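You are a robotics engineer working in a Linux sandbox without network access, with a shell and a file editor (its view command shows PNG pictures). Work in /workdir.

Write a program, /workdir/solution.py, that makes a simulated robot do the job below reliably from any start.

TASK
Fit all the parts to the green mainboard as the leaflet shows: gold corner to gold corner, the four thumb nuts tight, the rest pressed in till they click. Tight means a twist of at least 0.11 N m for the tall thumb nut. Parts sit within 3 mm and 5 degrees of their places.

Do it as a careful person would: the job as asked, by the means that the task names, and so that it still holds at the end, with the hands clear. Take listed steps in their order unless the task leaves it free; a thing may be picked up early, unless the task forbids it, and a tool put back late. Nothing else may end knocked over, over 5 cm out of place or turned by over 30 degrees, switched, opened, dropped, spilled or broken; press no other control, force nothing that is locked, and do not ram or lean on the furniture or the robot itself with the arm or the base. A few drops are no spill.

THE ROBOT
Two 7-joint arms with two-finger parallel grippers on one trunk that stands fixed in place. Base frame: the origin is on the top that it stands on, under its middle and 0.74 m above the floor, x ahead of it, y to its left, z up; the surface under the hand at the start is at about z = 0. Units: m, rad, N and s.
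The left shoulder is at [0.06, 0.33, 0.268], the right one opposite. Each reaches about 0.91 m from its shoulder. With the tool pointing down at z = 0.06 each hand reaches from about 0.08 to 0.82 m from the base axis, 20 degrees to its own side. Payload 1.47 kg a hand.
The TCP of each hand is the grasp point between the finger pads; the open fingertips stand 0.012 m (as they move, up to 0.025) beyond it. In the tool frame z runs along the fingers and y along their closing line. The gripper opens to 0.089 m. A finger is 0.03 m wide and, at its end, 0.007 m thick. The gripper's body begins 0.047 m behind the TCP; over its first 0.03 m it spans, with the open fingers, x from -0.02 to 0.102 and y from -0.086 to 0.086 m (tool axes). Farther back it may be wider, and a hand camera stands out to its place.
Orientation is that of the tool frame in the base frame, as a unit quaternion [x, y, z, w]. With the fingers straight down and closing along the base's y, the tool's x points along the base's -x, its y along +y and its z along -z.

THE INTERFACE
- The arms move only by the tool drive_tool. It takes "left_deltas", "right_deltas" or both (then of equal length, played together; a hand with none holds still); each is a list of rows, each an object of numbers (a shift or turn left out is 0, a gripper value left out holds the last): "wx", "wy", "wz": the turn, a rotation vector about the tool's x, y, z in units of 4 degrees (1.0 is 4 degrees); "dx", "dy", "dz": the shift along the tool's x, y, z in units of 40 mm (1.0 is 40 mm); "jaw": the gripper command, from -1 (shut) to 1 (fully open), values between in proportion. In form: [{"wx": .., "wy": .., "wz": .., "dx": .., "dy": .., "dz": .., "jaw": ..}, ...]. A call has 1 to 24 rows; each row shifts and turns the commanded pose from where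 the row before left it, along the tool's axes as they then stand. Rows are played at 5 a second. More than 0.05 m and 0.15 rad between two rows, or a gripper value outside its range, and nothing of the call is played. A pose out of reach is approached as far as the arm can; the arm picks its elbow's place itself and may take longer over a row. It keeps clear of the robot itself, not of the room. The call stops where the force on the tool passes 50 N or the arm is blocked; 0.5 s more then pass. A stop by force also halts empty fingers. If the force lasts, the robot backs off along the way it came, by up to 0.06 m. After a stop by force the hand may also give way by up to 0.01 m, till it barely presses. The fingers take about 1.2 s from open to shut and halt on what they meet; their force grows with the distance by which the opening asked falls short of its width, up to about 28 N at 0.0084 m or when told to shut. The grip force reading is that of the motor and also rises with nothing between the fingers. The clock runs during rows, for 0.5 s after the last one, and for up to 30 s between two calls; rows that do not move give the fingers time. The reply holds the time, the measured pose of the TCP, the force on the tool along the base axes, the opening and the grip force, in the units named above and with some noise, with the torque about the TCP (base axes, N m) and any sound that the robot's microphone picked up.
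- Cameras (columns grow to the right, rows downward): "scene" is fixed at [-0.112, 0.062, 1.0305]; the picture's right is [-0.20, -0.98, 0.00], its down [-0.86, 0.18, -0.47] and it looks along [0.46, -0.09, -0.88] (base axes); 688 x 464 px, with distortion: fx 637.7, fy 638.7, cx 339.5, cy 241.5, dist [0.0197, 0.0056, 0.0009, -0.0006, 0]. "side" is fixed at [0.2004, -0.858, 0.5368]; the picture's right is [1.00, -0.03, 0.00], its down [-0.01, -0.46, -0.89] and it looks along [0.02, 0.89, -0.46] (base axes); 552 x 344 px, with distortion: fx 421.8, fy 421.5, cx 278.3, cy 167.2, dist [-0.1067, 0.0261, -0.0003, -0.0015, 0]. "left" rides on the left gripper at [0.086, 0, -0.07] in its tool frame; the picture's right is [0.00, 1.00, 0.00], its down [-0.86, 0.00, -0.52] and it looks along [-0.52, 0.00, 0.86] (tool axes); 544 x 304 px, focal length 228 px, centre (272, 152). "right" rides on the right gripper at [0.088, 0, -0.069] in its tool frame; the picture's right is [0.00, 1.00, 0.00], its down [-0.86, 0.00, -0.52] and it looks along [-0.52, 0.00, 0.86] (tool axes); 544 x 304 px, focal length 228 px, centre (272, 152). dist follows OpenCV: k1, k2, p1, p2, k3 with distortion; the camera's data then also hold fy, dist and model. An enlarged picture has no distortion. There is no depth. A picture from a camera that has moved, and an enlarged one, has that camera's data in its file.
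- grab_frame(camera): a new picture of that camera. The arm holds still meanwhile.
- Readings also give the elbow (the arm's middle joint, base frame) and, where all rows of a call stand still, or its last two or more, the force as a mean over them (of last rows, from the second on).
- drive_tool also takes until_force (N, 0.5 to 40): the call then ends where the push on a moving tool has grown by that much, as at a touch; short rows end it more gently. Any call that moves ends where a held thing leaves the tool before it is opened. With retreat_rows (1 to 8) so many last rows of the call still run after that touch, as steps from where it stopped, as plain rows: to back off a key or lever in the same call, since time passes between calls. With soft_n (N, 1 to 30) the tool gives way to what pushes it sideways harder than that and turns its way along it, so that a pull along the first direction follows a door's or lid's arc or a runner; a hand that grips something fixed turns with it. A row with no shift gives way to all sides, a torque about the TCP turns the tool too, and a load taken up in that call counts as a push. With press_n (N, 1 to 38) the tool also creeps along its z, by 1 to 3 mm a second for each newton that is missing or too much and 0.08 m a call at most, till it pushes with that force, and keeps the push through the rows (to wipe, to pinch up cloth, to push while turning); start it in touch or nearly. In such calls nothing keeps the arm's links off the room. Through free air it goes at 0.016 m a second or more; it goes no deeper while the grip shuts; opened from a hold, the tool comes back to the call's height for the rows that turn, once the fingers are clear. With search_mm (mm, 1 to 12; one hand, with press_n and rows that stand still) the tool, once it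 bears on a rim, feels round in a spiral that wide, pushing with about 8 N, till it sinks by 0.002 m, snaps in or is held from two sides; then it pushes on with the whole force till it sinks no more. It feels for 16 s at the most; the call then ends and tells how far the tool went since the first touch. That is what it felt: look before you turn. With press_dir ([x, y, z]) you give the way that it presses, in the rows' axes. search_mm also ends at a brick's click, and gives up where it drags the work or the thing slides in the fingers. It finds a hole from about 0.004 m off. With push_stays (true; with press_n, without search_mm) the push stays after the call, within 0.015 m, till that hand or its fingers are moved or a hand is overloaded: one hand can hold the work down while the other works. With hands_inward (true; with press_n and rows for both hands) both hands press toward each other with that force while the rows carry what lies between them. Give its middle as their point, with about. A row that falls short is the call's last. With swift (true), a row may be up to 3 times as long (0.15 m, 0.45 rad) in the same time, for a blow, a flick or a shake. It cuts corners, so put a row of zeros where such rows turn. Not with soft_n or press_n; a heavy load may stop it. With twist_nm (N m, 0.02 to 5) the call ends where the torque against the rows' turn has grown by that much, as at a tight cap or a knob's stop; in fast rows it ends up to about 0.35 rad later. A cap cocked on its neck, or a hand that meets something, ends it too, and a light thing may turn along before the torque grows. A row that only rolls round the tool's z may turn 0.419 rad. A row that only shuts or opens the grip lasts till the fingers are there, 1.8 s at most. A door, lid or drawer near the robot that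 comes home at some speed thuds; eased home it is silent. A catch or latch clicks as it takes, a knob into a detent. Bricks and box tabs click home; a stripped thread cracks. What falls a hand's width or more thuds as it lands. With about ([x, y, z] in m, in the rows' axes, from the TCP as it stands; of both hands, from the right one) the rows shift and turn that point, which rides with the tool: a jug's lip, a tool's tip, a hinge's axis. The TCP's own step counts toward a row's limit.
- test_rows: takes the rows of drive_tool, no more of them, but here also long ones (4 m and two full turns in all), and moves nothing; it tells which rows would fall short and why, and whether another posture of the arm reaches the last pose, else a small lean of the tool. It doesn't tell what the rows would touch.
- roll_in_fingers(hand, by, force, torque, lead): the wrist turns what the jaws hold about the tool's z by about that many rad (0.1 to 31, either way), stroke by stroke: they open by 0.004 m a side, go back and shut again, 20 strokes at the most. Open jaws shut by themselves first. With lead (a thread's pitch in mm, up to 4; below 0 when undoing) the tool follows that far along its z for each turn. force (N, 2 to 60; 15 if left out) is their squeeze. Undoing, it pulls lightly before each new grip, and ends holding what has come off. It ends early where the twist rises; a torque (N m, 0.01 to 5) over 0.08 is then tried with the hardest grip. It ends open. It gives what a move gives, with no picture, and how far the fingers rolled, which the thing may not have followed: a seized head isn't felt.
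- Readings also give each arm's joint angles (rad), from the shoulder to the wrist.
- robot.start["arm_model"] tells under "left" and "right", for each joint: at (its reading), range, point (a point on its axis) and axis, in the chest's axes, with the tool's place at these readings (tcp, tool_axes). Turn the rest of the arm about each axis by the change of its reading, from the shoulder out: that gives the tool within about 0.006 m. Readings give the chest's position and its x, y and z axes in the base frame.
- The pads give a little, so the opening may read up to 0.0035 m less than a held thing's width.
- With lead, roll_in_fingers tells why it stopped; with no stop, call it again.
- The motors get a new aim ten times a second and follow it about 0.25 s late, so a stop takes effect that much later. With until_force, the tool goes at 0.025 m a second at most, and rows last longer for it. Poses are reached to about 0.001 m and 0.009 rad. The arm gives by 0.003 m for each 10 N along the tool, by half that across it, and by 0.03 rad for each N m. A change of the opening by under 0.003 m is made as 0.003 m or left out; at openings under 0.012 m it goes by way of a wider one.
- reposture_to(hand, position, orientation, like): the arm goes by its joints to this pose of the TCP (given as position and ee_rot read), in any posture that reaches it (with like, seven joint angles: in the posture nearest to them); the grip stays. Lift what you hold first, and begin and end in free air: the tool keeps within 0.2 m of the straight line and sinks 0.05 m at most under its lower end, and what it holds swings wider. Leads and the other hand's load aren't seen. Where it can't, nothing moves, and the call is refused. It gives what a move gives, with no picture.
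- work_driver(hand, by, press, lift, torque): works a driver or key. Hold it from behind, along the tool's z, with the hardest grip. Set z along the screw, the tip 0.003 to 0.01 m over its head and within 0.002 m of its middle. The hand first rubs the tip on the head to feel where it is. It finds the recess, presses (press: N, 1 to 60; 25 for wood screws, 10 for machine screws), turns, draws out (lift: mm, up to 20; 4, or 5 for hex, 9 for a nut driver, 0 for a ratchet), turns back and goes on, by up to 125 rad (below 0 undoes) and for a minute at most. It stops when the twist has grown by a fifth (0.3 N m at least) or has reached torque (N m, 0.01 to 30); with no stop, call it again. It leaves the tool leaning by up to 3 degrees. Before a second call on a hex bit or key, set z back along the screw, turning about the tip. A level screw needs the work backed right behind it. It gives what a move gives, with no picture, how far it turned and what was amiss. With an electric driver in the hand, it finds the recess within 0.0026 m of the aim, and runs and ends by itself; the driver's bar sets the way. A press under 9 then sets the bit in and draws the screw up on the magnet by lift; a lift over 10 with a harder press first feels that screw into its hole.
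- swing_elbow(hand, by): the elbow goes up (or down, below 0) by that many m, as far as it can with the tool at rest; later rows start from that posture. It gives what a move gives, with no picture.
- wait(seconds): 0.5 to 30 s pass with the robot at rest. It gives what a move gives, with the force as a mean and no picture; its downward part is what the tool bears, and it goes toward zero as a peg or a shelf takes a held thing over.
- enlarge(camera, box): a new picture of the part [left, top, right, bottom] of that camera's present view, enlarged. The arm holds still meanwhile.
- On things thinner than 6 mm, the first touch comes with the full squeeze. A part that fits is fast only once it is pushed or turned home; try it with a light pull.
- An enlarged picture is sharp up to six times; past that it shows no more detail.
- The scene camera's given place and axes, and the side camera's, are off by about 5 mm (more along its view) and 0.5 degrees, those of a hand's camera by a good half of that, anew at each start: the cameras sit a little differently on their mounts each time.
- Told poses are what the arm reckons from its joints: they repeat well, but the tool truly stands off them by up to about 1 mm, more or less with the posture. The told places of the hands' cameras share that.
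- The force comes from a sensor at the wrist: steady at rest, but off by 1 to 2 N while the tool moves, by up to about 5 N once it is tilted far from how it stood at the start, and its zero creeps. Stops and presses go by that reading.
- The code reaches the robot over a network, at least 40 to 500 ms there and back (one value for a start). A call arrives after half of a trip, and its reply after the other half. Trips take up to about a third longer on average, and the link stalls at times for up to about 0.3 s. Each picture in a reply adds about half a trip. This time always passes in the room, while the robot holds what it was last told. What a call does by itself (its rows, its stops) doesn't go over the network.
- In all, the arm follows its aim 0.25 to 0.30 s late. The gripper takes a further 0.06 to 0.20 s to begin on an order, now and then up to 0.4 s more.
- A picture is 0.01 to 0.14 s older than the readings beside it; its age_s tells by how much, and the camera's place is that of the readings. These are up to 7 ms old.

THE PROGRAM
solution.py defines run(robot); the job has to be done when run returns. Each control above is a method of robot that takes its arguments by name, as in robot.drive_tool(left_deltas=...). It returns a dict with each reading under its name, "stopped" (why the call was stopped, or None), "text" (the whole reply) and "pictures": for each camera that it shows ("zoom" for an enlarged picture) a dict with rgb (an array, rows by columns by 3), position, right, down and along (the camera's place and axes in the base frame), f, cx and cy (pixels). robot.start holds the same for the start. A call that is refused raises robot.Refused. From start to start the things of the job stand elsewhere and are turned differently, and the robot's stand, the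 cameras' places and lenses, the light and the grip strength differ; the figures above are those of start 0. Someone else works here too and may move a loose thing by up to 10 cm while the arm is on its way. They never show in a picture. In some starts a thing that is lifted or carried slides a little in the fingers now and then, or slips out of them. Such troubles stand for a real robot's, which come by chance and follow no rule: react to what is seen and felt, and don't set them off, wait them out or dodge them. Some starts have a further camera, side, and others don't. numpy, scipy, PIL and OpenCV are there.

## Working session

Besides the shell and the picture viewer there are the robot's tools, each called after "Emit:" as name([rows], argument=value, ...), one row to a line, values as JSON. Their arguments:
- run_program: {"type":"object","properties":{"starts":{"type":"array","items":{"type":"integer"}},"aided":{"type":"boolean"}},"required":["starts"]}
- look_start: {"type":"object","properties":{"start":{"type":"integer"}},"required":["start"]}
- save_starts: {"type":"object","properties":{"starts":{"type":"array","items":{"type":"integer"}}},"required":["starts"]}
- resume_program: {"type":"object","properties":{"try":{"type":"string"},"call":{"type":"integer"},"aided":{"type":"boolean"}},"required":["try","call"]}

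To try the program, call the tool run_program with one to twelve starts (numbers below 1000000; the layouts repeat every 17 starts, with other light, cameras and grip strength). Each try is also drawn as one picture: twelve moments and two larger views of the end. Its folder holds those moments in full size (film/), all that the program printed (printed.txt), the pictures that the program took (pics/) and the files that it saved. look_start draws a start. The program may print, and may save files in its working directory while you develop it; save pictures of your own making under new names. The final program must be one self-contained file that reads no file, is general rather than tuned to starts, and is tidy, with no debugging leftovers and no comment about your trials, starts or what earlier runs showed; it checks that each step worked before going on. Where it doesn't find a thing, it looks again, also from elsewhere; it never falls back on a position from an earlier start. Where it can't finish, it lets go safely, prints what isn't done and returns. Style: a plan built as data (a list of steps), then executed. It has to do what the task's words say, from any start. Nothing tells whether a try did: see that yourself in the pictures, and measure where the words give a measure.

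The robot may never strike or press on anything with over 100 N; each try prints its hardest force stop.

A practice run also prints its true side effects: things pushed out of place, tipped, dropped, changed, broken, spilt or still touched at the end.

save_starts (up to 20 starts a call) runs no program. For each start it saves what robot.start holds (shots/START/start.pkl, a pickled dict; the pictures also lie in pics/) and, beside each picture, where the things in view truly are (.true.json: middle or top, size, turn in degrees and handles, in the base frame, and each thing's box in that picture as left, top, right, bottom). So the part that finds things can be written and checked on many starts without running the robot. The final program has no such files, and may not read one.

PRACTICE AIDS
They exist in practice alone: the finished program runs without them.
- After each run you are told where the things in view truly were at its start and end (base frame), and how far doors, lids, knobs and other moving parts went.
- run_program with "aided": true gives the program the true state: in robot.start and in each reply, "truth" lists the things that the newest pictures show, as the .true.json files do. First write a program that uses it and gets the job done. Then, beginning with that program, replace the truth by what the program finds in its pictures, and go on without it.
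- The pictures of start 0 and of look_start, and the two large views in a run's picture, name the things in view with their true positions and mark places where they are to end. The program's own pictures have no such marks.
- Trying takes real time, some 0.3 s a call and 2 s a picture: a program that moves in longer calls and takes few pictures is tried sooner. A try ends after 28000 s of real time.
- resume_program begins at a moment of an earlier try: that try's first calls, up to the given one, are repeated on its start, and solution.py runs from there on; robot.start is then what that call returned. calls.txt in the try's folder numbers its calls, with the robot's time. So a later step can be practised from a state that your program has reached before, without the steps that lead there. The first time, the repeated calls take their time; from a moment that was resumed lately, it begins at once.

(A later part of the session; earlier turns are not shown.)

```bash
cd /workdir; cat src/70_grasps.py
```

```text
# ---------------------------------------------------------------------------
# Choosing how to hold a part
# ---------------------------------------------------------------------------

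MOST_LEAN = {"lay": 16, "press": 16, "click": 46, "screw": 46}
HAND_OVER_COST, MOVING_COST = 3.0, 8.5


@dataclass(eq=False)
class Approach:
    """Grasps that share one attitude R of the tool, in the part's frame.

    The part takes up the span between the jaws; if they come askew it may turn and give way
    down to the least width. For each grasp there is the TCP's place, the cost of its weakness,
    and how far off the part's upright axis the pads bear.
    """
    R: np.ndarray
    span: float
    least: float
    places: np.ndarray
    costs: np.ndarray
    levers: np.ndarray

    @property
    def askew(self):
        return self.span > self.least + 0.01

    @property
    def likeliest(self):
        return pose(self.R, self.places[self.costs.argmin()])

    def feelers(self, width, which):
        """For each of these grasps, the points of the fingers that are likeliest to meet something."""
        return self.places[which, None] + finger_points(width) @ self.R.T


@dataclass
class Grasp:
    """G is the tool's pose in the part's frame.

    For each of the sites that it was chosen for, it has the arm's posture and the opening
    with which the jaws come or go.
    """
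    cost: float
    hand: Hand
    approach: Approach
    G: np.ndarray
    sites: list
    joints: list
    openings: list

    @property
    def span(self):
        return self.approach.span


def lean(R):
    """The angle of the tool's z from straight down."""
    return np.degrees(np.arccos(np.clip(-R[2, 2], -1, 1)))


def opening_for(span, margin):
    return float(np.clip(span + 2 * margin, 12.4, FULL_OPENING))


@lru_cache(None)
def finger_points(width):
    w, t = width / 2, tip(width)
    return np.vstack([lattice(np.linspace(-PAD_HALF, PAD_HALF, 5), [-w - 7, -w, w, w + 7], [t]),
                      lattice([-PAD_HALF, PAD_HALF], [-w - 3.5, w + 3.5], t - np.array([8, 18, 30, 41])),
                      lattice([-8, 8], [-w - 13.5, w + 13.5], [t - 8])])


def flat_approaches(kind, solid, axis, skew):
    """The approaches to one pair of faces of a solid, from all round, turned by the skew."""
    grip = Shape([solid])
    plane, half = np.delete(np.eye(3), axis, 0), np.delete(grip.half[0], axis)
    edge, across = (half < 1) | [grip.round[0], False], np.eye(3)[axis] * grip.half[0]
    face = lattice(*([0.0] if is_edge else np.linspace(-h, h, 21) for h, is_edge in zip(half, edge)))
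    inside = np.where(edge, 99, half - np.abs(face)).min(1)
    steps = np.clip(half / 5, 1.0, 6.0)
    tips = lattice(*(s * np.arange(-((h + 17) // s), (h + 17) // s + 1) for h, s in zip(half, steps)))
    y = skew[:, axis]
    span, face = 2 * np.abs(y) @ grip.half[0], grip.mid[0] + face @ plane
    tips, t = grip.mid[0] + tips @ plane @ skew.T, tip(span)
    pads = lattice(np.linspace(-1, 1, 6) * (PAD_HALF + 1.5), [-span / 2 - 1, span / 2 + 1],
                   t + 1.5 - np.r_[0:30:2.5, 30:70:7])
    for angle in np.radians(np.arange(0, 360, 15)):
        z = skew @ (np.cos(angle) * plane[0] + np.sin(angle) * plane[1])
        R = np.stack([np.cross(y, z), y, z], 1)
        depth, aside = ((tips @ e)[:, None] - face @ e for e in (z, R[:, 0]))
        within = np.minimum(np.minimum(depth, 41 - depth) - abs(across @ z),
                            PAD_HALF - np.abs(aside) - abs(across @ R[:, 0]))
        bite = 2 * np.minimum(within, inside).max(1)
        keep = np.flatnonzero((bite > 2.9) & (depth.max(1) < t + 40))
        keep = keep[kind.body.nearness((tips[keep] - t * z)[:, None] + pads @ R.T, 1.0).min(1) > 0.9]
        share = (within[keep] > 0) / (within[keep] > 0).sum(1, keepdims=True)
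        middle = share @ face
        spread = np.sqrt(np.abs(share @ dot(face, face) - dot(middle, middle))) + 1
        costs = ((5.5 / bite[keep]) ** 2 + np.abs(dot(share, aside[keep])) / 40 + dot(share, depth[keep]) / 20
                 + kind.mass * length(middle - kind.body.centre) / spread)
        if len(keep):
            yield Approach(R, span, grip.extent[axis], tips[keep] - t * z, costs, length(middle[:, :2]))


@lru_cache(None)
def approaches(kind, askew=0):
    """All the ways to hold a part of this kind, with the jaws square or so many degrees askew."""
    found = []
    for rank, (solid, axis) in enumerate(kind.grips):
        spins = [rotation(Z, a) for a in range(0, 180 if solid[7] else 1, 15)]
        axes = [e for e in np.delete(np.eye(3), axis, 0) if not (solid[7] and e[2])]
        skews = [rotation(e, a) for e in axes for a in (-askew, askew)] if askew else [np.eye(3)]
        flat = [a for skew in skews for a in flat_approaches(kind, solid, axis, skew)]
        for a, S in itertools.product(flat, spins):
            spun = replace(a, places=(a.places @ S.T).astype(np.float32), costs=a.costs + 0.15 * rank)
            found += [replace(spun, R=S @ a.R @ rotation(Z, flip)) for flip in (0, 180)]
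    return found


def crowding(fixed, loose=3.0):
    """The cost of passing at these gaps by things that are fixed and by things that can yield."""
    cost = 0.25 * np.maximum(2.5 - fixed, 0) ** 2 + 0.2 * np.maximum(3 - loose, 0) ** 2
    return np.where((fixed > 0.2) & (loose > -4), cost + 3 * np.maximum(1 - fixed, 0), np.inf)


class Site:
    """A pose T of a part, and what it costs to have the fingers round the part there."""

    def __init__(self, bench, parts, T, margins, arms):
        self.parts, self.T, self.margins, self.arms, self.estimates = parts, T, margins, arms, {}
        self.fixed = bench.obstacles(parts + bench.loose())
        self.loose = [(p.kind.body, p.pose) for p in bench.loose() if p not in parts]

    def reach(self, hand, G, opening):
        """The hand's posture for the grasp G and its cost, if it can come there."""
        T, partner = self.T @ G, hand.other.shoulder
        found = hand.posture(T, tool=NO_TOOL, partner=partner)
        if found and hand.gate(T @ shift(z=-STANDOFF), found[0], -T[:3, 2], gripper(opening).balls, partner):
            return found[0], found[1] / 2
        return None, np.inf

    def arm(self, hand, approach):
        """About what the hand's posture costs for any of the approach's grasps."""
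        key = (hand, *(self.T[:3, :3] @ approach.R + 0.00123).round(2).ravel())
        if key not in self.arms:
            self.arms[key] = self.reach(hand, approach.likeliest, opening_for(approach.span, self.margins[0]))[1]
        return self.arms[key]

    def rough(self, approach, which=slice(None)):
        """A quick estimate of the cost for each of these grasps of the approach."""
        if approach not in self.estimates:
            up = self.T[2, :3]
            low = self.T[2, 3] + approach.places @ up + (gripper(approach.span).wire @ (up @ approach.R)).min()
            self.estimates[approach] = costs = crowding(low)
            above = np.isfinite(costs)
            if above.any():
                points = apply(self.T, approach.feelers(opening_for(approach.span, self.margins[-1]), above))
                costs[above] += crowding(*(nearness(points, things, 3.0).min(1) for things in (self.fixed, self.loose)))
        return self.estimates[approach][which]

    def cost(self, width, T):
        fixed = gap(gripper(width), T, self.fixed)
        return float(crowding(fixed, gap(gripper(width), T, self.loose) if fixed > 0 else 0))

    def exact(self, G, span):
        """The cost of the grasp G with the opening that suits it best, and that opening."""
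        T, best = self.T @ G, (np.inf, 0.0)
        shut = self.cost(span, T)
        for rank, margin in enumerate(self.margins):
            opening, cost, tightness = opening_for(span, margin), shut, 0.4 * rank ** 2
            for back in (0, 15, 40):
                if cost + tightness < best[0]:
                    cost = max(cost, self.cost(opening, T @ shift(z=-back)))
            best = min(best, (cost + tightness, opening))
        return best


class Sharing:
    """What it costs to have the fingers round a part that the other hand holds too, by G."""

    def __init__(self, G, span):
        self.G, self.span = G, span

    def reach(self, hand, G, opening):
        return None, 0.0

    def arm(self, hand, approach):
        """The cost of the two grippers' bodies being close."""
        body = gripper(20).balls[:, 2] < -60
        own, other = (moved_balls(T, gripper(20))[body] for T in (approach.likeliest, self.G))
        room = apart(own[:, :3], own[:, 3], other[:, :3], other[:, 3])
        return max(30 - room, 0) / 20 if room > 0 else np.inf

    def rough(self, approach, which):
        return crowding(np.minimum(*(
            nearness(approach.feelers(approach.span + own, which), [(fingers(self.span + 10 - own), self.G)], 4.0).min(1)
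            for own in (0, 10))) - 1)

    def exact(self, G, span):
        least = 4.0
        for back, (A, a, B, b) in itertools.product((0, 20), ((G, span, self.G, self.span), (self.G, self.span, G, span))):
            if least > 1:
                least = gap(gripper(opening_for(a, 5)), A @ shift(z=-back), [(gripper(b), B)], least)
        return float(crowding(least - 1)), opening_for(span, 5)


def grasping(hand, approach, costs, sites):
    """The option of using one of the approach's grasps at all of these sites."""
    for site in sites:
        yield costs.min()
        costs = costs + site.arm(hand, approach)
        yield costs.min()
        which = np.flatnonzero(costs < costs.min() + 6)
        which = which[::1 + len(which) // 150] if isinstance(site, Sharing) else which
        before, costs = costs, np.full(len(costs), np.inf)
        costs[which] = before[which] + site.rough(approach, which)

    def in_full(i):
        G, cost, openings = pose(approach.R, approach.places[i]), costs[i], []
        for site in sites:
            yield cost
            extra, opening = site.exact(G, approach.span)
            cost, openings = cost + extra, openings + [opening]
        yield cost
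        joints, efforts = zip(*(site.reach(hand, G, opening) for site, opening in zip(sites, openings)))
        if sum(efforts) < np.inf:
            yield Grasp(cost, hand, approach, G, sites, joints, openings)

    yield from best_first(in_full(i) for i in np.argsort(costs)[:6])


def seats(bench, step):
    """The poses in which the part is in its place."""
    ways = step.kind.symmetry or 12
    return [bench.board @ shift(*step.seat) @ turn(Z, 360 * k / ways) for k in range(ways)]


def seat_sites(bench, parts, step):
    arms = {}
    return [Site(bench, parts, T, (4.5, 2.5), arms) for T in seats(bench, step)]


def seating_costs(approach, step, leeway=0):
    """What each of the approach's grasps costs for putting the part into its socket.

    Under a push, a part tips easily if the jaws close along its plug.
    """
    angle = lean(approach.R)
    tipping = 3 * abs(approach.R[:, 1] @ step.kind.blade) * (step.fastening == "click")
    return approach.costs + approach.levers / 12 + tipping + (
        (angle / 30) ** 2 if angle < MOST_LEAN[step.fastening] + leeway else np.inf)


def upright_grasps(hand, step, sites):
    """For each depth, the best upright grasps with which the hand can seat the part, and their costs."""
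    for a in approaches(step.kind):
        if lean(a.R) < 1:
            site = min(sites, key=lambda s: s.arm(hand, a))
            costs = seating_costs(a, step) + site.rough(a) + site.arm(hand, a)
            depths = a.places[:, 2].round(1)
            for depth in np.unique(depths[costs < costs.min() + 2])[::-2]:
                i = np.where(depths == depth, costs, np.inf).argmin()
                yield costs[i], Sharing(pose(a.R, a.places[i]), a.span)


def plan_pick(bench, parts, step):
    """The best grasp for picking one of the parts up, so that one hand or the other can seat it.

    Failing that, it is a grasp with which to move the part to a better place.
    The more has gone wrong with a part, the more chance has a say, so that it is not just repeated.
    """
    sites = [Site(bench, [part], part.pose, (6.0, 3.5, 2.0), {}) for part in parts]
    sockets = seat_sites(bench, parts, step)
    moving_cost = MOVING_COST + 3 * max(part.moves for part in parts)
    takers = lru_cache(None)(lambda hand: list(upright_grasps(hand.other, step, sockets)))

    def passing(hand, site, a, costs):
        yield costs.min()
        yield from best_first(grasping(hand, a, costs + cost, [site, sharing]) for cost, sharing in takers(hand)
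                              if abs(a.R[:, 1] @ sharing.G[:3, 1]) % 0.999 < 0.01)

    def picking(site, a):
        troubles = site.parts[0].misses + site.parts[0].moves
        base = 0.8 * (lean(site.T[:3, :3] @ a.R) / 45) ** 2 + troubles * (0.2 + 0.8 * bench.rng.random())
        direct, indirect, moving = (base + costs for costs in (
            seating_costs(a, step), a.costs + HAND_OVER_COST, a.costs + moving_cost))
        cheapest = moving if a.askew else np.minimum(direct, indirect)
        yield cheapest.min()
        yield (cheapest + site.rough(a)).min()
        options = [grasping(hand, a, moving, [site]) for hand in bench.hands]
        for hand in bench.hands * (not a.askew):
            options += [grasping(hand, a, direct, [site, socket]) for socket in sockets]
            options += [passing(hand, site, a, indirect)]
        yield from best_first(options)

    def coming(askew):
        extra = askew / 20
        yield (moving_cost + extra) * (askew > 0)
        yield from best_first(picking(site, replace(a, costs=a.costs + extra))
                              for site in sites for a in approaches(step.kind, askew)
                              if lean(site.T[:3, :3] @ a.R) < 76)

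    return choose(map(coming, (0, 12, 24, 36)), moving_cost + 15)


def plan_seating(hand, step):
    """How the hand can seat its part as it holds it now, if it can."""
    G = inverse(hand.hold)
    held = Approach(G[:3, :3], hand.span, hand.span, G[None, :3, 3], np.zeros(1), np.zeros(1))
    return choose(grasping(hand, held, seating_costs(held, step, 8), [site])
                  for site in seat_sites(hand.bench, [hand.held], step))


def plan_taking(giver, step):
    """The best grasp with which the other hand can take the part over and seat it."""
    sharing, sites = Sharing(inverse(giver.hold), giver.span), seat_sites(giver.bench, [giver.held], step)
    return choose(grasping(giver.other, a, seating_costs(a, step), [sharing, site])
                  for a in approaches(step.kind) if lean(a.R) < MOST_LEAN[step.fastening] for site in sites)
```

```bash
cd /workdir; cat src/80_handling.py src/85_fitting.py
```

```text
# ---------------------------------------------------------------------------
# Picking parts up, handing them over and putting them down
# ---------------------------------------------------------------------------

def frame_size(kind):
    return max(85.0, 1.5 * kind.shape.radius + 30)


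def clarity(shape, T, views, others):
    """How well the pictures bear out what they show of a shape, which the fingers may half hide."""
    edges, colours, seen = judge(shape, T, views, others)
    return edges * np.sqrt(colours) * min(1.0, seen / 0.25)


def confirm(hand, part):
    """Take a last look at the part before reaching for it."""
    shape, others = part.kind.shape, hand.bench.things([part])
    view = photograph(hand.bench, hand, part.centre, frame_size(part.kind))
    T = fit(shape, part.pose, [view], (0.8, 0.8, 0.3, 1, 1, 1), (1.5, 1.0, 0.6, 0.4), others)
    change = apply(T, shape.centre) - part.centre
    say('CONFIRM', f'{clarity(shape, T, [view], others):.2f}', np.array(judge(shape, T, [view], others)), change)  # DEV
    if judge(shape, T, [view], others)[2] > 0.25:
        if clarity(shape, T, [view], others) < (FAIR if part.kind.twins else PLAUSIBLE) or length(change) > 3:
            hand.bench.lose(part)
            raise Setback(f"the {part.kind.name} is no longer as it was seen")
        part.pose = shift(*change[:2]) @ part.pose


def close_on(hand, part, grasp):
    """Slide the open fingers round the part and take it.

    If it is only to be moved, any firm hold will do.
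    """
    T, least, casual = part.pose @ grasp.G, grasp.approach.least, len(grasp.sites) == 1
    if hand.advance(T):
        hand.set_opening(0)
        if (0.6 * least if casual else least - 3.5) < hand.width < grasp.span + 2.5 + 5 * casual:
            x, _, z = (inverse(hand.pose) @ T)[:3, 3]
            hand.held, hand.hold, hand.setbacks = part, shift(x, 0, z) @ inverse(grasp.G), 0
            hand.span = hand.width if casual else grasp.span
            return
    part.misses += part is not hand.other.held
    hand.let_go(grasp.openings[0])
    raise Setback(f"the fingers did not get round the {part.kind.name}")


def pick_up(grasp):
    hand, site = grasp.hand, grasp.sites[0]
    part, hover = site.parts[0], site.T @ grasp.G @ shift(z=-STANDOFF)
    hand.set_opening(grasp.openings[0])
    hand.enter(hover, grasp.joints[0], -hover[:3, 2])
    hand.advance(hover)
    confirm(hand, part)
    close_on(hand, part, grasp)
    hand.slide(shift(z=14) @ hand.aim, step=3.0, rest=0)
    open_above = all(gap(shape, shift(z=z) @ T, site.fixed) > 0.5 for z in (15, 35, 55)
                     for shape, T in ((gripper(grasp.span), hand.pose), (part.kind.body, part.pose)))
    hand.withdraw(30, Z if open_above else None)


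def spun(part, T, views, others):
    """The pose T of a round part, spun as a picture from below shows its plug, or else as it was."""
    below = [view for view in views if unit(apply(inverse(T), view.eye))[2] < -0.4]
    model = part.pose
    if part.kind is BEEPER and below:
        model = max((fit(BEEPER_PLUG, P, below, (0.6, 0.6, 0.6, 1, 1, 8), (1.0, 0.6, 0.4, 0.3), others, P)
                     for P in (T @ turn(Z, angle) for angle in range(-90, 90, 12))),
                    key=lambda P: clarity(BEEPER_PLUG, P, below, others))
    R = T[:3, :3].T @ model[:3, :3]
    return T @ turn(Z, np.degrees(np.arctan2(R[1, 0] - R[0, 1], R[0, 0] + R[1, 1])))


def inspect(hand, views, thorough):
    """Tell from the pictures how the hand holds its part."""
    part, others, rng = hand.held, hand.bench.things([hand.held]), hand.bench.rng
    shape, pivot = part.kind.shape, hand.pose @ shift(z=tip(hand.span) - 6)
    play, clear = (2.2, 0.8, 2.2, 2, 6, 3), partial(clarity, shape, views=views, others=others)
    T = fit(shape, part.pose, views, play, (2.0, 1.3, 0.8, 0.5), others, pivot)
    first = clear(T)  # DEV
    if thorough or clear(T) < SURE:
        T = polish(shape, T, views, others, rng, play, pivot=pivot)[1]
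    if clear(T) < SURE:
        T = polish(shape, T, views, others, rng, (6, 0.8, 6, 2, 18, 8), 40, pivot)[1]
    if thorough:
        twins = [polish(shape, fit(shape, T @ twin, views, play, others=others, pivot=pivot), views,
                        others, rng, play, pivot=pivot)[1] for twin in part.kind.twins]
        if twins: say('TWINS', f'{clear(T):.2f}', np.array([clear(P) for P in twins]))  # DEV
        T = max([T] + twins, key=lambda P: clear(P) + 0.06 * (P is T))
    T = fit(shape, T, views, play, (0.6, 0.4, 0.35), others, pivot, 400)
    if part.kind in (NUT, BEEPER):
        T = spun(part, T, views, others)
    say('INSPECT', f'{first:.2f} {clear(T):.2f}', [np.array(judge(shape, T, [v], others)) for v in views], 'moved', apply(inverse(pivot) @ T @ inverse(part.pose), pivot[:3, 3]), np.degrees(pivot[:3, :3].T @ rotvec(T[:3, :3] @ part.pose[:3, :3].T)), bf(T), NN[0])  # DEV
    if clear(T) < PLAUSIBLE:
        raise Setback(f"the {part.kind.name} cannot be made out in the fingers")
    part.pose, hand.hold = T, inverse(hand.pose) @ T


def both_views(bench, part):
    return [photograph(bench, hand, part.centre, frame_size(part.kind)) for hand in bench.hands]


def meeting(giver, G):
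    """Where to hold the part for the other hand to come to G: its pose M, and both arms' postures."""
    bench, taker, own = giver.bench, giver.other, inverse(giver.hold)
    across = unit(own[:3, 2] - G[:3, 2]) * (1 if giver.side == "left" else -1)
    level = Rotation.align_vectors([-Y], [across])[0].as_matrix()
    tool = taker.tool_balls

    def meeting_at(x, y, z, yaw, roll):
        R = rotation(Z, yaw) @ rotation(Y, roll) @ level
        M = pose(R, (x, y, z)) @ shift(*-giver.held.kind.body.centre)
        over_board = TRAY.distance(apply(inverse(bench.board), (x, y, 20))) < 30
        cost = (sum((lean(M @ P) / 70) ** 2 for P in (own, G)) + abs(yaw) / 150 + abs(y) / 500
                + z / 300 + 0.8 * over_board + 0.3 * bench.rng.random())
        yield cost
        first = giver.posture(M @ own, partner=taker.shoulder, room=CLEARANCE)
        yield cost + first[1] / 2 if first else np.inf
        T, partner = M @ G, giver.balls(first[0])
        second = taker.posture(T, None, tool, giver.balls(first[0], NO_TOOL), CLEARANCE)
        gate = second and taker.gate(T @ shift(z=-STANDOFF), second[0], -T[:3, 2], tool, partner)
        cost += (first[1] + second[1]) / 2 if gate else np.inf
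        for effort, extra in ((0, 0.0), (30, 0.5)):
            yield cost + extra
            if giver.route(first[0], effort, taker.shoulder) and taker.route(gate[1], effort, partner):
                yield SimpleNamespace(cost=cost + extra, M=M, giver=first[0], taker=second[0])

    best = choose(itertools.starmap(meeting_at, itertools.product(
        (260, 360), (-220, -110, 0, 110, 220), (150, 230), (-30, 0, 30), range(0, 360, 30))), 7.0)
    if best is None:
        raise Setback("the hands cannot meet")
    say('MEET', f'{best.cost:.1f}', bf(best.M))  # DEV
    return best


def present(giver, G, opening):
    """Hold the part out, and have the other hand look at it from short of the pose G."""
    taker, part = giver.other, giver.held
    taker.stand_by()
    taker.set_opening(opening)
    place = meeting(giver, G)
    giver.enter(place.M @ inverse(giver.hold), place.giver, Z)
    hover = part.pose @ G @ shift(z=-STANDOFF)
    taker.enter(hover, place.taker, -hover[:3, 2])
    inspect(giver, both_views(giver.bench, part), True)


def show_plug(hand):
    """Let the other hand's camera see from below which way the held part's plug runs."""
    x = unit(hand.hold[0, :3] * [1, 1, 0])
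    present(hand, pose(np.stack([x, np.cross(Z, x), Z], 1), -25 * Z), 60.0)
    hand.other.stand_by()


def hand_over(giver, step, grasp):
    """Pass the part to the other hand."""
    bench, taker, part = giver.bench, giver.other, giver.held
    present(giver, grasp.G, grasp.openings[0])
    grasp = choose([grasping(taker, grasp.approach, seating_costs(grasp.approach, step),
                             [Sharing(inverse(giver.hold), giver.span), grasp.sites[1]])])
    if grasp is None:
        raise Setback(f"the {part.kind.name} has shifted in the fingers")
    taker.adjust(part.pose @ grasp.G @ shift(z=-35))
    inspect(giver, both_views(bench, part), False)
    close_on(taker, part, grasp)
    giver.let_go(opening_for(giver.span, 5))
    giver.stand_by()


def put_down(hand):
    """Lay the part down on a free and level patch of the bench, if possible within both hands' reach."""
    bench, part = hand.bench, hand.held
    body, things = part.kind.body, bench.obstacles([part])
    upright = hand.pose if lean(hand.pose) < 55 else turn(X, 180)
    disc = lattice(*[np.linspace(-1, 1, 9)] * 2) * (body.radius + 40)

    def laying(spot, level, yaw, cost):
        yield cost
        T = pose(rotation(Z, yaw) @ upright[:3, :3])
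        points = np.vstack([apply(T @ hand.hold, body.wire), apply(T, fingers(hand.span).wire)])
        T[:3, 3] = spot - np.r_[apply(T @ hand.hold, body.centre)[:2], points[:, 2].min() - level - 1]
        above = shift(z=5) @ T
        room = min(gap(body, above @ hand.hold, things, 5.0), gap(gripper(hand.span + 16), above, things, 5.0))
        yield cost + 5 - room if room > 2 else np.inf
        found = hand.posture(shift(z=30) @ T, partner=hand.other.shoulder)
        cost += 5 - room + found[1] if found else np.inf
        yield cost
        second = hand.other.posture(shift(z=30) @ T @ turn(Z, 90), None, NO_TOOL, hand.shoulder)
        yield SimpleNamespace(cost=cost + (second[1] if second else 2), T=T, joints=found[0])

    options = []
    for spot in apply(bench.board, lattice(np.arange(-280, 456, 35), np.arange(-230, 111, 34), [0])):
        level, points = bench.level(spot), spot + np.c_[disc, 0 * disc[:, 0]]
        if spot[0] > 150 and level < 20:
            blocked = nearness(points + (level + 6) * Z, things, 5.0) < 5
            edge = MAT.distance(apply(inverse(bench.board), points + 5 * Z)) * (level > 0) > 0
            weight = 1 / (length(disc) + 15) ** 2
            cost = (10 * weight @ (blocked | edge) / weight.sum() + abs(spot[1]) / 400
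                    + part.moves * bench.rng.random())
            options += [laying(spot, level, yaw, cost + abs(yaw) / 400) for yaw in range(-135, 181, 45)]
    best = choose(options)
    if best is None:
        raise Setback(f"no place to put the {part.kind.name} down")
    say('LAY', f'{best.cost:.1f}', bf(best.T))  # DEV
    hand.enter(shift(z=30) @ best.T, best.joints, Z)
    hand.advance(shift(z=12) @ best.T)
    hand.advance(shift(z=-8) @ best.T, step=2.0, until_force=3.0)
    part.moves += 1
    hand.let_go(opening_for(hand.span, 8))


def fetch(bench, step):
    """Find a part for the step and pick it up; one that has got onto the board comes first."""
    if bench.traces or not bench.loose(step.kind):
        search(bench, lambda: bench.missing(step.kind) == 0)
    parts = sorted(bench.loose(step.kind), key=lambda p: distance(p.pose, seats(bench, step)[0]))
    if not parts:
        raise Setback(f"the {step.kind.name} is not to be found")
    parts = [p for p in parts if bench.level(p.centre) == PCB_TOP][:1] or parts
    grasp = len(parts) > 1 and plan_pick(bench, parts, step)
    part = grasp.sites[0].parts[0] if grasp else parts[bench.rng.integers(len(parts))]
    hand = grasp.hand if grasp else nearer_hand(bench, part.centre)
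    hand.other.stand_by()
    examine(hand, part)
    if in_socket(bench, part, step) and not part.astray:
        part.step = step
        return
    grasp = plan_pick(bench, [part], step)
    if grasp is None:
        part.misses += 1
        raise Setback(f"the fingers cannot get at the {part.kind.name}")
    say('PICK', grasp.hand.side, f'c{grasp.cost:.1f}', [type(s).__name__ for s in grasp.sites], f'tilt {lean(part.pose @ grasp.G):.0f}/{lean(grasp.G):.0f}', grasp.span, grasp.openings, apply(grasp.G, [0, 0, tip(grasp.span)]))  # DEV
    pick_up(grasp)
    if grasp.approach.askew:
        put_down(grasp.hand)
        raise Setback(f"the {part.kind.name} had to be moved to a place with more room")
# ---------------------------------------------------------------------------
# Putting parts into their sockets, and fastening them
# ---------------------------------------------------------------------------

TIGHT = 0.18
THREAD_PITCH = 0.8


def socket_depth(step):
    return step.kind.mouth - step.seat[2]


def misfit(bench, part, step):
    """How far the part is from its place: sideways, upward, and in degrees."""
    seat = min(seats(bench, step), key=lambda T: angle_between(T, part.pose))
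    offset = part.pose[:3, 3] - seat[:3, 3]
    angle = angle_between(seat, part.pose) if step.kind.symmetry else lean(-part.pose)
    return length(offset[:2]), offset[2], angle


def in_socket(bench, part, step):
    aside, high, angle = misfit(bench, part, step)
    return aside < 3 and -3 < high < max(socket_depth(step) - 1.5, 3.0) and angle < 12


def board_views(bench, part):
    """Both hands' pictures of the part, squared up with the board round it."""
    views, pivot = both_views(bench, part), shift(*part.pose[:2, 3], PCB_TOP)
    for view in views:
        T = fit(BOARD, bench.board, [view], (0.8, 0.8, 0.6, 0.15, 0.15, 0.15), (1.5, 1.0, 0.6, 0.4),
                [(p.kind.body, p.pose) for p in bench.parts], pivot, 2000)
        say('ANCHOR', apply(bench.board @ inverse(T), pivot[:3, 3]) - pivot[:3, 3], f'{angle_between(T, bench.board):.2f}')  # DEV
        view.T = bench.board @ inverse(T) @ view.T
    return views


def watch(hand, part, seat, joints):
    """Have the other hand's camera watch the part from the side as it goes down to the seat."""
    body = part.kind.body
    points = shuffled(body.wire[body.wire[:, 2] < body.low[2] + 16])[:20]
    target = np.vstack([apply(part.pose, points), apply(shift(z=8) @ seat, points)])
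    find_view(hand.other, target, frame_size(part.kind), [hand.pose @ LENS], 55, [part], 260.0,
              hand.balls_at(hand.joints, joints))


def push(hand, part, forces, floor):
    """Push the part down ever harder, with the hand at the floor at most, till it clicks.

    A loaded arm gives way outward from its base, so the push leans toward the base.
    """
    inward = unit((SHOULDER[hand.side] - hand.pose[:3, 3]) * [1, 1, 0])
    for force in forces:
        if not part.fast:
            way = 0.25 * force * inward - (max(hand.pose[2, 3] - floor, 0) + 0.7 * force + 3) * Z
            hand.slide(shift(*way) @ hand.aim, step=0.8, until_force=force)
            if distance(hand.aim, hand.pose) > 2:
                hand.slide(hand.pose, step=4.0)


def line_up(hand, point):
    """Nudge the hand sideways till its part is right over the point."""
    for _ in range(4):
        miss = (point - hand.held.pose[:3, 3])[:2]
        if length(miss) > 0.35:
            hand.advance(shift(*0.7 * miss) @ hand.aim, step=1.0)


def insert(grasp, step):
    """Bring the held part into its socket, push it home if it is to click, and let go."""
    hand, site, depth = grasp.hand, grasp.sites[0], socket_depth(step)
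    bench, part, seat = hand.bench, hand.held, site.T

    def over(height):
        return shift(z=height) @ seat @ inverse(hand.hold)

    hand.enter(over(depth + 15), grasp.joints[0], Z)
    watch(hand, part, seat, grasp.joints[0])
    inspect(hand, both_views(bench, part), True)
    opening = site.exact(inverse(hand.hold), hand.span)[1] or opening_for(hand.span, 2.5)
    hand.adjust(over(part.pose[2, 3] - seat[2, 3]))
    part.step, part.fast, part.astray = step, False, False
    for attempt in range(5):
        hand.adjust(over(depth + 4))
        inspect(hand, board_views(bench, part), attempt > 0)
        hand.adjust(over(depth + 2), step=1.0)
        spiral = rotation(Z, 137 * attempt + 60 * hand.setbacks) @ X * 0.5 * np.sqrt(attempt)
        line_up(hand, seat[:3, 3] + spiral)
        hand.advance(shift(z=-depth - 8) @ hand.aim, step=0.8, until_force=6.0)
        say('DOWN', np.array(misfit(bench, part, step)), bf(part.pose), depth)  # DEV
        aside, high, _ = misfit(bench, part, step)
        if step.fastening == "click":
            if aside < 2.2 and high < depth + 3.6:
                push(hand, part, (15, 22, 29)[:2 + (attempt > 2)], over(0)[2, 3])
            say('PUSHED', part.fast, np.array(misfit(bench, part, step)))  # DEV
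            if part.fast:
                break
            inspect(hand, board_views(bench, part), True)
            aside, high, _ = misfit(bench, part, step)
        if aside < 3 and high < max(depth - 2.2, 2.8):
            break
        hand.slide(shift(z=max(depth + 4 - high, 3)) @ hand.aim, step=2.0)
    else:
        hand.withdraw(20, Z)
        raise Setback(f"the {part.kind.name} does not go in")
    hand.let_go(opening)


def deliver(bench, step):
    """Take the part that a hand holds to its socket, by way of the other hand if need be."""
    for _ in range(2):
        hand = next(h for h in bench.hands if h.held)
        if step.kind is BEEPER and plan_seating(hand, step):
            show_plug(hand)
        grasp = plan_seating(hand, step)
        if grasp:
            return insert(grasp, step)
        grasp = plan_taking(hand, step)
        if grasp is None:
            break
        say('TAKE', f'c{grasp.cost:.1f} tilt {lean(grasp.G):.0f}', grasp.span, apply(grasp.G, [0, 0, tip(grasp.span)]))  # DEV
        hand_over(hand, step, grasp)
    put_down(next(h for h in bench.hands if h.held))
    raise Setback(f"the {step.kind.name} has been put down, to be taken anew")


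def come_over(bench, part, span, depth):
    """Bring a hand over the seated part, upright; the hand, and its pose with the tips so deep."""
    body, seat = part.kind.body, seats(bench, part.step)[0]
    top = max(s[5] for s in body.solids if s[0] < 0 < s[1] and s[2] < 0 < s[3])
    seat = min(seats(bench, part.step), key=lambda T: angle_between(T, part.pose)) if part.kind.symmetry else seat
    site = Site(bench, [part], shift(z=misfit(bench, part, part.step)[1]) @ seat, (5.0,), {})
    long_way = np.eye(3)[body.extent[:2].argmax()]
    options = []
    for yaw, hand in itertools.product(range(0, 360, 30), bench.hands):
        R = rotation(Z, yaw) @ rotation(X, 180)
        a = Approach(R, span, span, np.array([[0, 0, top - depth + tip(span)]]), np.zeros(1), np.zeros(1))
        options.append(grasping(hand, a, a.costs + (span == 0) * (1 - abs(R[:, 1] @ long_way)), [site]))
    grasp = choose(options)
    if grasp is None:
        raise Setback(f"no hand can get at the seated {part.kind.name}")
    hand, T = grasp.hand, site.T @ grasp.G
    hand.set_opening(span and grasp.openings[0])
    hand.enter(shift(z=depth + 15) @ T, grasp.joints[0], Z)
    return hand, T


def press_home(bench, part):
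    """Press on the part with the shut fingers till it clicks."""
    hand, T = come_over(bench, part, 0.0, 0.0)
    hand.advance(shift(z=4) @ T)
    hand.advance(shift(z=-8) @ T, step=0.8, until_force=5.0)
    push(hand, part, (15, 24, 34), T[2, 3] - max(misfit(bench, part, part.step)[1], 0))
    say('PRESSED', part.fast, (inverse(T) @ hand.pose)[:3, 3])  # DEV
    hand.withdraw(STANDOFF, Z)
    return hand


def screw_down(bench, part):
    """Turn the nut till it is tight."""
    hand, T = come_over(bench, part, 20.0, 11.0)
    stops = []
    for _ in range(6 * hand.advance(T)):
        reply = bench.call("roll_in_fingers", hand=hand.side, by=25.0, torque=TIGHT, lead=THREAD_PITCH)
        hand.settle(reply, hand.pose)
        stops.append("torque asked" in (reply["stopped"] or ""))
        if stops[-2:] == [True, True] or reply["stopped"] and not stops[-1]:
            break
    part.fast |= stops[-2:] == [True, True]
    hand.withdraw(STANDOFF, Z)
    return hand


def close_in(bench, part):
    """Bring both hands' cameras to a part at its socket."""
    hand = nearer_hand(bench, part.centre)
    hand.other.stand_by()
    target = apply(part.pose, shuffled(part.kind.body.wire)[:30])
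    find_view(hand, target, frame_size(part.kind), but=[part])
    watch(hand, part, part.pose, hand.joints)


def check(bench, part):
    """See that the part is in its socket; tell whether it is right down in its place."""
    shape, others, views = part.kind.shape, bench.things([part]), board_views(bench, part)
    seat = min(seats(bench, part.step), key=lambda T: angle_between(T, part.pose))
    clear = partial(clarity, shape, views=views, others=others)
    part.pose = max((fit(shape, T, views, (1, 1, 1.5, 2, 2, 2), (1.5, 1.0, 0.6, 0.4), others)
                     for T in (seat, part.pose)), key=clear)
    if clear(part.pose) < SURE:
        part.pose = polish(shape, part.pose, views, others, bench.rng)[1]
    if not part.fast:
        part.pose = marked_way(part.kind, part.pose, views, others)
    aside, high, angle = misfit(bench, part, part.step)
    say('CHECK', part.kind.name, f'{clear(part.pose):.2f}', bf(part.pose), np.array([aside, high, angle]), part.fast, NN[0])  # DEV
    if clear(part.pose) > PLAUSIBLE and in_socket(bench, part, part.step):
        return aside < 2.2 and high < 1.5 and angle < 4
    if part.fast:
        part.pose = seat
        return False
    part.step = None
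    raise Setback(f"the {part.kind.name} does not sit in its place")


def fasten(bench, part):
    """Make sure that the part is in its place, and fast; if it will not go home, it is astray."""
    fastening = part.step.fastening
    for tries_left in (2, 1, 0):
        down = check(bench, part)
        part.fast |= down and fastening == "lay"
        if part.fast and (down or fastening != "screw" or not tries_left):
            return
        if tries_left:
            hand = (screw_down if fastening == "screw" else press_home)(bench, part)
            watch(hand, part, part.pose, hand.joints)
    part.step, part.astray = None, True
    raise Setback(f"the {part.kind.name} does not go home")
```

```bash
cd /workdir; cat src/90_run.py dev/main.py dev/devlog.py go.sh build.py lg.sh
```

```text
# ---------------------------------------------------------------------------
# Carrying the plan out
# ---------------------------------------------------------------------------

ATTEMPTS = 8
ROUNDS = 2


def get_clear(bench, wholly):
    """After a setback, take the hands back into free air, or wholly out of the way."""
    for hand in bench.hands:
        hand.setbacks += 1
        if hand.held:
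            hand.held.step = None
        with suppress(Setback):
            if hand.clearance(hand.joints[None])[0] < 0:
                hand.withdraw(20, Z if hand.held and not hand.other.held else None)
    for hand in bench.hands * wholly:
        with suppress(Setback):
            if not hand.held:
                hand.stand_by()


def fit_part(bench, step):
    """Take the step up from wherever it stands, and bring it to its end."""
    holder = next((hand for hand in bench.hands if hand.held), None)
    if holder and (holder.setbacks > 2 or holder.held.kind is not step.kind):
        put_down(holder)
    if not any(hand.held for hand in bench.hands) and not bench.placed(step):
        fetch(bench, step)
    if any(hand.held for hand in bench.hands):
        deliver(bench, step)
    else:
        close_in(bench, bench.placed(step))
    fasten(bench, bench.placed(step))


def persevere(bench, action):
    """Do the action, again after each setback; tell whether it was done."""
    for attempt in range(ATTEMPTS):
        try:
            action()
            return True
        except Setback as setback:
            print(f"setback: {setback}")
            say('SETBACK', setback, NN[0])  # DEV
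            get_clear(bench, attempt > 0)
    return False


def undone(bench, steps):
    return [step for step in steps if not (bench.placed(step) and bench.placed(step).fast)]


def carry_out(bench, steps):
    """Do the steps, picture by picture; what fails is tried again after its picture's other steps."""
    for picture in sorted({step.picture for step in steps}):
        due = [step for step in steps if step.picture <= picture]
        for _ in range(ROUNDS):
            for step in undone(bench, due):
                if GO_ON and step.picture < picture and not bench.placed(step): continue  # DEV
                mark(bench, PLAN.index(step))  # DEV
                persevere(bench, partial(fit_part, bench, step))
        if undone(bench, due):
            if GO_ON: continue  # DEV
            break


def run(robot):
    bench = Bench(robot)
    BB[0] = bench  # DEV
    if persevere(bench, partial(get_bearings, bench)):
        persevere(bench, partial(search, bench, lambda: len(bench.parts) == len(PLAN)))
        carry_out(bench, PLAN)
    for hand in bench.hands:
        persevere(bench, lambda: hand.held and put_down(hand))
    for hand in bench.hands:
        persevere(bench, hand.stand_by)
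    names = [step.kind.name for step in undone(bench, PLAN)]
    print("not done: " + ", ".join(names) if names else "all parts are fitted")
def dev_restore(robot,f):
    s,cams=pickle.load(open(f,'rb')); robot.start.setdefault('pictures',{})
    b=Bench(robot); BB[0]=b; b.cameras=cams; b.camera_error=s['camera_error']; b.traces=s['traces']
    b.furnish(s['board'],(LEAFLET,s['leaflet'][0]) if s['leaflet'] else (LEAFLET_ROOM,s['board']))
    b.parts=[Part(KINDS[k],T,None if i is None else PLAN[i],f) for (k,T,i),f in zip(s['parts'],s['fast'])]
    for h,d in zip(b.hands,s['hands']):
        h.__dict__.update(d); h.held=None if d['held'] is None else b.parts[d['held']]
    return b
def run(robot):
    global ATTEMPTS,GO_ON; ATTEMPTS=TRIES; GO_ON=True
    try:
        if RESUME: b=dev_restore(robot,RESUME)
        else:
            b=Bench(robot); BB[0]=b
            persevere(b,lambda:get_bearings(b)); persevere(b,lambda:search(b,lambda:len(b.parts)==len(PLAN)))
        carry_out(b,[PLAN[i] for i in STEPS]); bad=[PLAN.index(s) for s in undone(b,[PLAN[i] for i in STEPS])]
        mark(b,'end')
        for hand in b.hands: persevere(b,lambda:hand.held and put_down(hand))
        for hand in b.hands: persevere(b,lambda:hand.stand_by())
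        import resource
        print('failed',bad,'clock',b.reply['clock'],'cpu',round(time.process_time()),'MB',resource.getrusage(0).ru_maxrss//1024)
    except Exception:
        say(traceback.format_exc()); print(traceback.format_exc()[-600:])
import pickle,time,os,traceback
cv2.setNumThreads(1)
np.set_printoptions(precision=2,suppress=True,linewidth=220)
LOGS=[None]; BB=[None]; NN=[0]
def say(*a):
    if LOGS[0] is None: LOGS[0]=open(os.environ.get('LOGF','log.txt'),'w')
    c=BB[0].reply.get('clock',0) if BB[0] else 0
    print(f'[{c:.0f}|{time.process_time():.0f}]',*a,file=LOGS[0]); LOGS[0].flush()
def bf(T):
    B=BB[0].board if BB[0] and BB[0].board is not None else np.eye(4)
    M=inverse(B)@T; return f'{M[:3,3].round(1)} r{np.degrees(rotvec(M[:3,:3])).round(1)}'
def log(hand,reply,aim):
    BB[0]=hand.bench; P=hand.pose
    extra=[l for l in reply['text'].split('\n') if l and not l.startswith(('clock','left_','right_','chest','left joints','right joints','stopped'))]
    st=(reply['stopped'] or '').replace('the force on the tool changed by as much as was asked','TOUCH').split(';')[0]
    B=hand.bench.board if hand.bench.board is not None else np.eye(4)
    say('   .',hand.side[0],apply(inverse(B),P[:3,3]).round(1),'e',(B[:3,:3].T@(P[:3,3]-aim[:3,3])).round(1),f'{angle_between(P,aim):.1f}','F',hand.reading('wrist_force'),f'w{hand.width:.1f}','q',hand.joints.round(1),st,'|'.join(extra))
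def keep(tag,obj):
    NN[0]+=1; pickle.dump(obj,open(f'{NN[0]:03d}_{tag}.pkl','wb'))
DUMP=[True]
def dump(v,hand):
    b=BB[0]
    if b is None or not DUMP[0]: return
    v.n=NN[0]+1
    keep(hand.side if hand else 'scene',dict(jpg=cv2.imencode('.png',v.rgb,[cv2.IMWRITE_PNG_COMPRESSION,1])[1],T=v.T,f=v.f,c=v.c,screens=[(s.solids,T) for s,T in v.screens],state=state(b),truth=b.reply.get('truth')))
def state(b):
    return dict(board=b.board,leaflet=[T for s,T in b.fixtures if s is LEAFLET],parts=[(KINDS.index(p.kind),p.pose,None if p.step is None else [s is p.step for s in PLAN].index(True)) for p in b.parts],
        hands=[dict(bias=h.bias,camera_error=h.camera_error,aim=h.aim,hold=h.hold,span=h.span,held=b.parts.index(h.held) if h.held else None) for h in b.hands],camera_error=b.camera_error,
        fast=[p.fast for p in b.parts],traces=b.traces,reply={k:v for k,v in b.reply.items() if k not in('pictures','truth','arm_model')})
GO_ON=False; CALLS=[0]
def mark(b,tag):
    say('=====',tag,'clock',b.reply['clock'],'pic',NN[0],'call',CALLS[0])
    if DUMP[0]: pickle.dump((state(b),{k:{**c,'rgb':np.zeros_like(c['rgb'])[...,:1]} for k,c in b.cameras.items()}),open(f'state_{tag}.pk','wb'))
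#!/bin/bash
# go.sh STEPS [RESUME file] [extra dev files]
cd /workdir; echo "TRIES=${TRIES:-3}; STEPS=$1; RESUME='${2:+/workdir/$2}'" > dev/opt.py; shift; shift; python build.py dev/opt.py dev/main.py "$@"
"""build.py [final] [extra dev files...]"""
import sys,glob,re
args=sys.argv[1:]; final='final' in args
parts=[open(f).read() for f in sorted(glob.glob('/workdir/src/*.py'))]
if final:
    s='\n\n'.join(parts); s=''.join(l for l in s.splitlines(True) if not l.rstrip().endswith('# DEV'))
else:
    s='\n\n'.join(parts[:2]+[open('/workdir/dev/devlog.py').read()]+parts[2:]+[open(f).read() for f in args])
open('/workdir/solution.py','w').write(s); compile(s,'solution.py','exec'); print(len(s.splitlines()),'lines')
#!/bin/bash
# lg.sh run_start from [to]   compact log between step marks; S=1: only events
sed -n "/===== $2 /,/===== ${3:-end} /p" /workdir/runs/${1%_*}_start${1#*_}/log.txt | sed 's/ q \[[^]]*\]//; s/  */ /g; s/\[ /[/g; s/ \]/]/g; s/array//g; s/stopped in row [0-9]* ([a-z]* hand)://; s/|[0-9]*\]/]/; s/INSPECT \([0-9. ]*\) \[.*moved/INSP \1/; s/ e \[[^]]*\] [0-9.]* F/ F/; s/\.\([] ]\)/\1/g; s/PIN \([a-z ]*\) \[[^]]*\]/PIN \1/' | grep -v -e ' VIEW ' -e ANCHOR | if [ -n "$S" ]; then grep -v '^\[[0-9]*\]  *[lr] .*w[0-9.]* $'; else cat; fi | cut -c1-${W:-170}
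```

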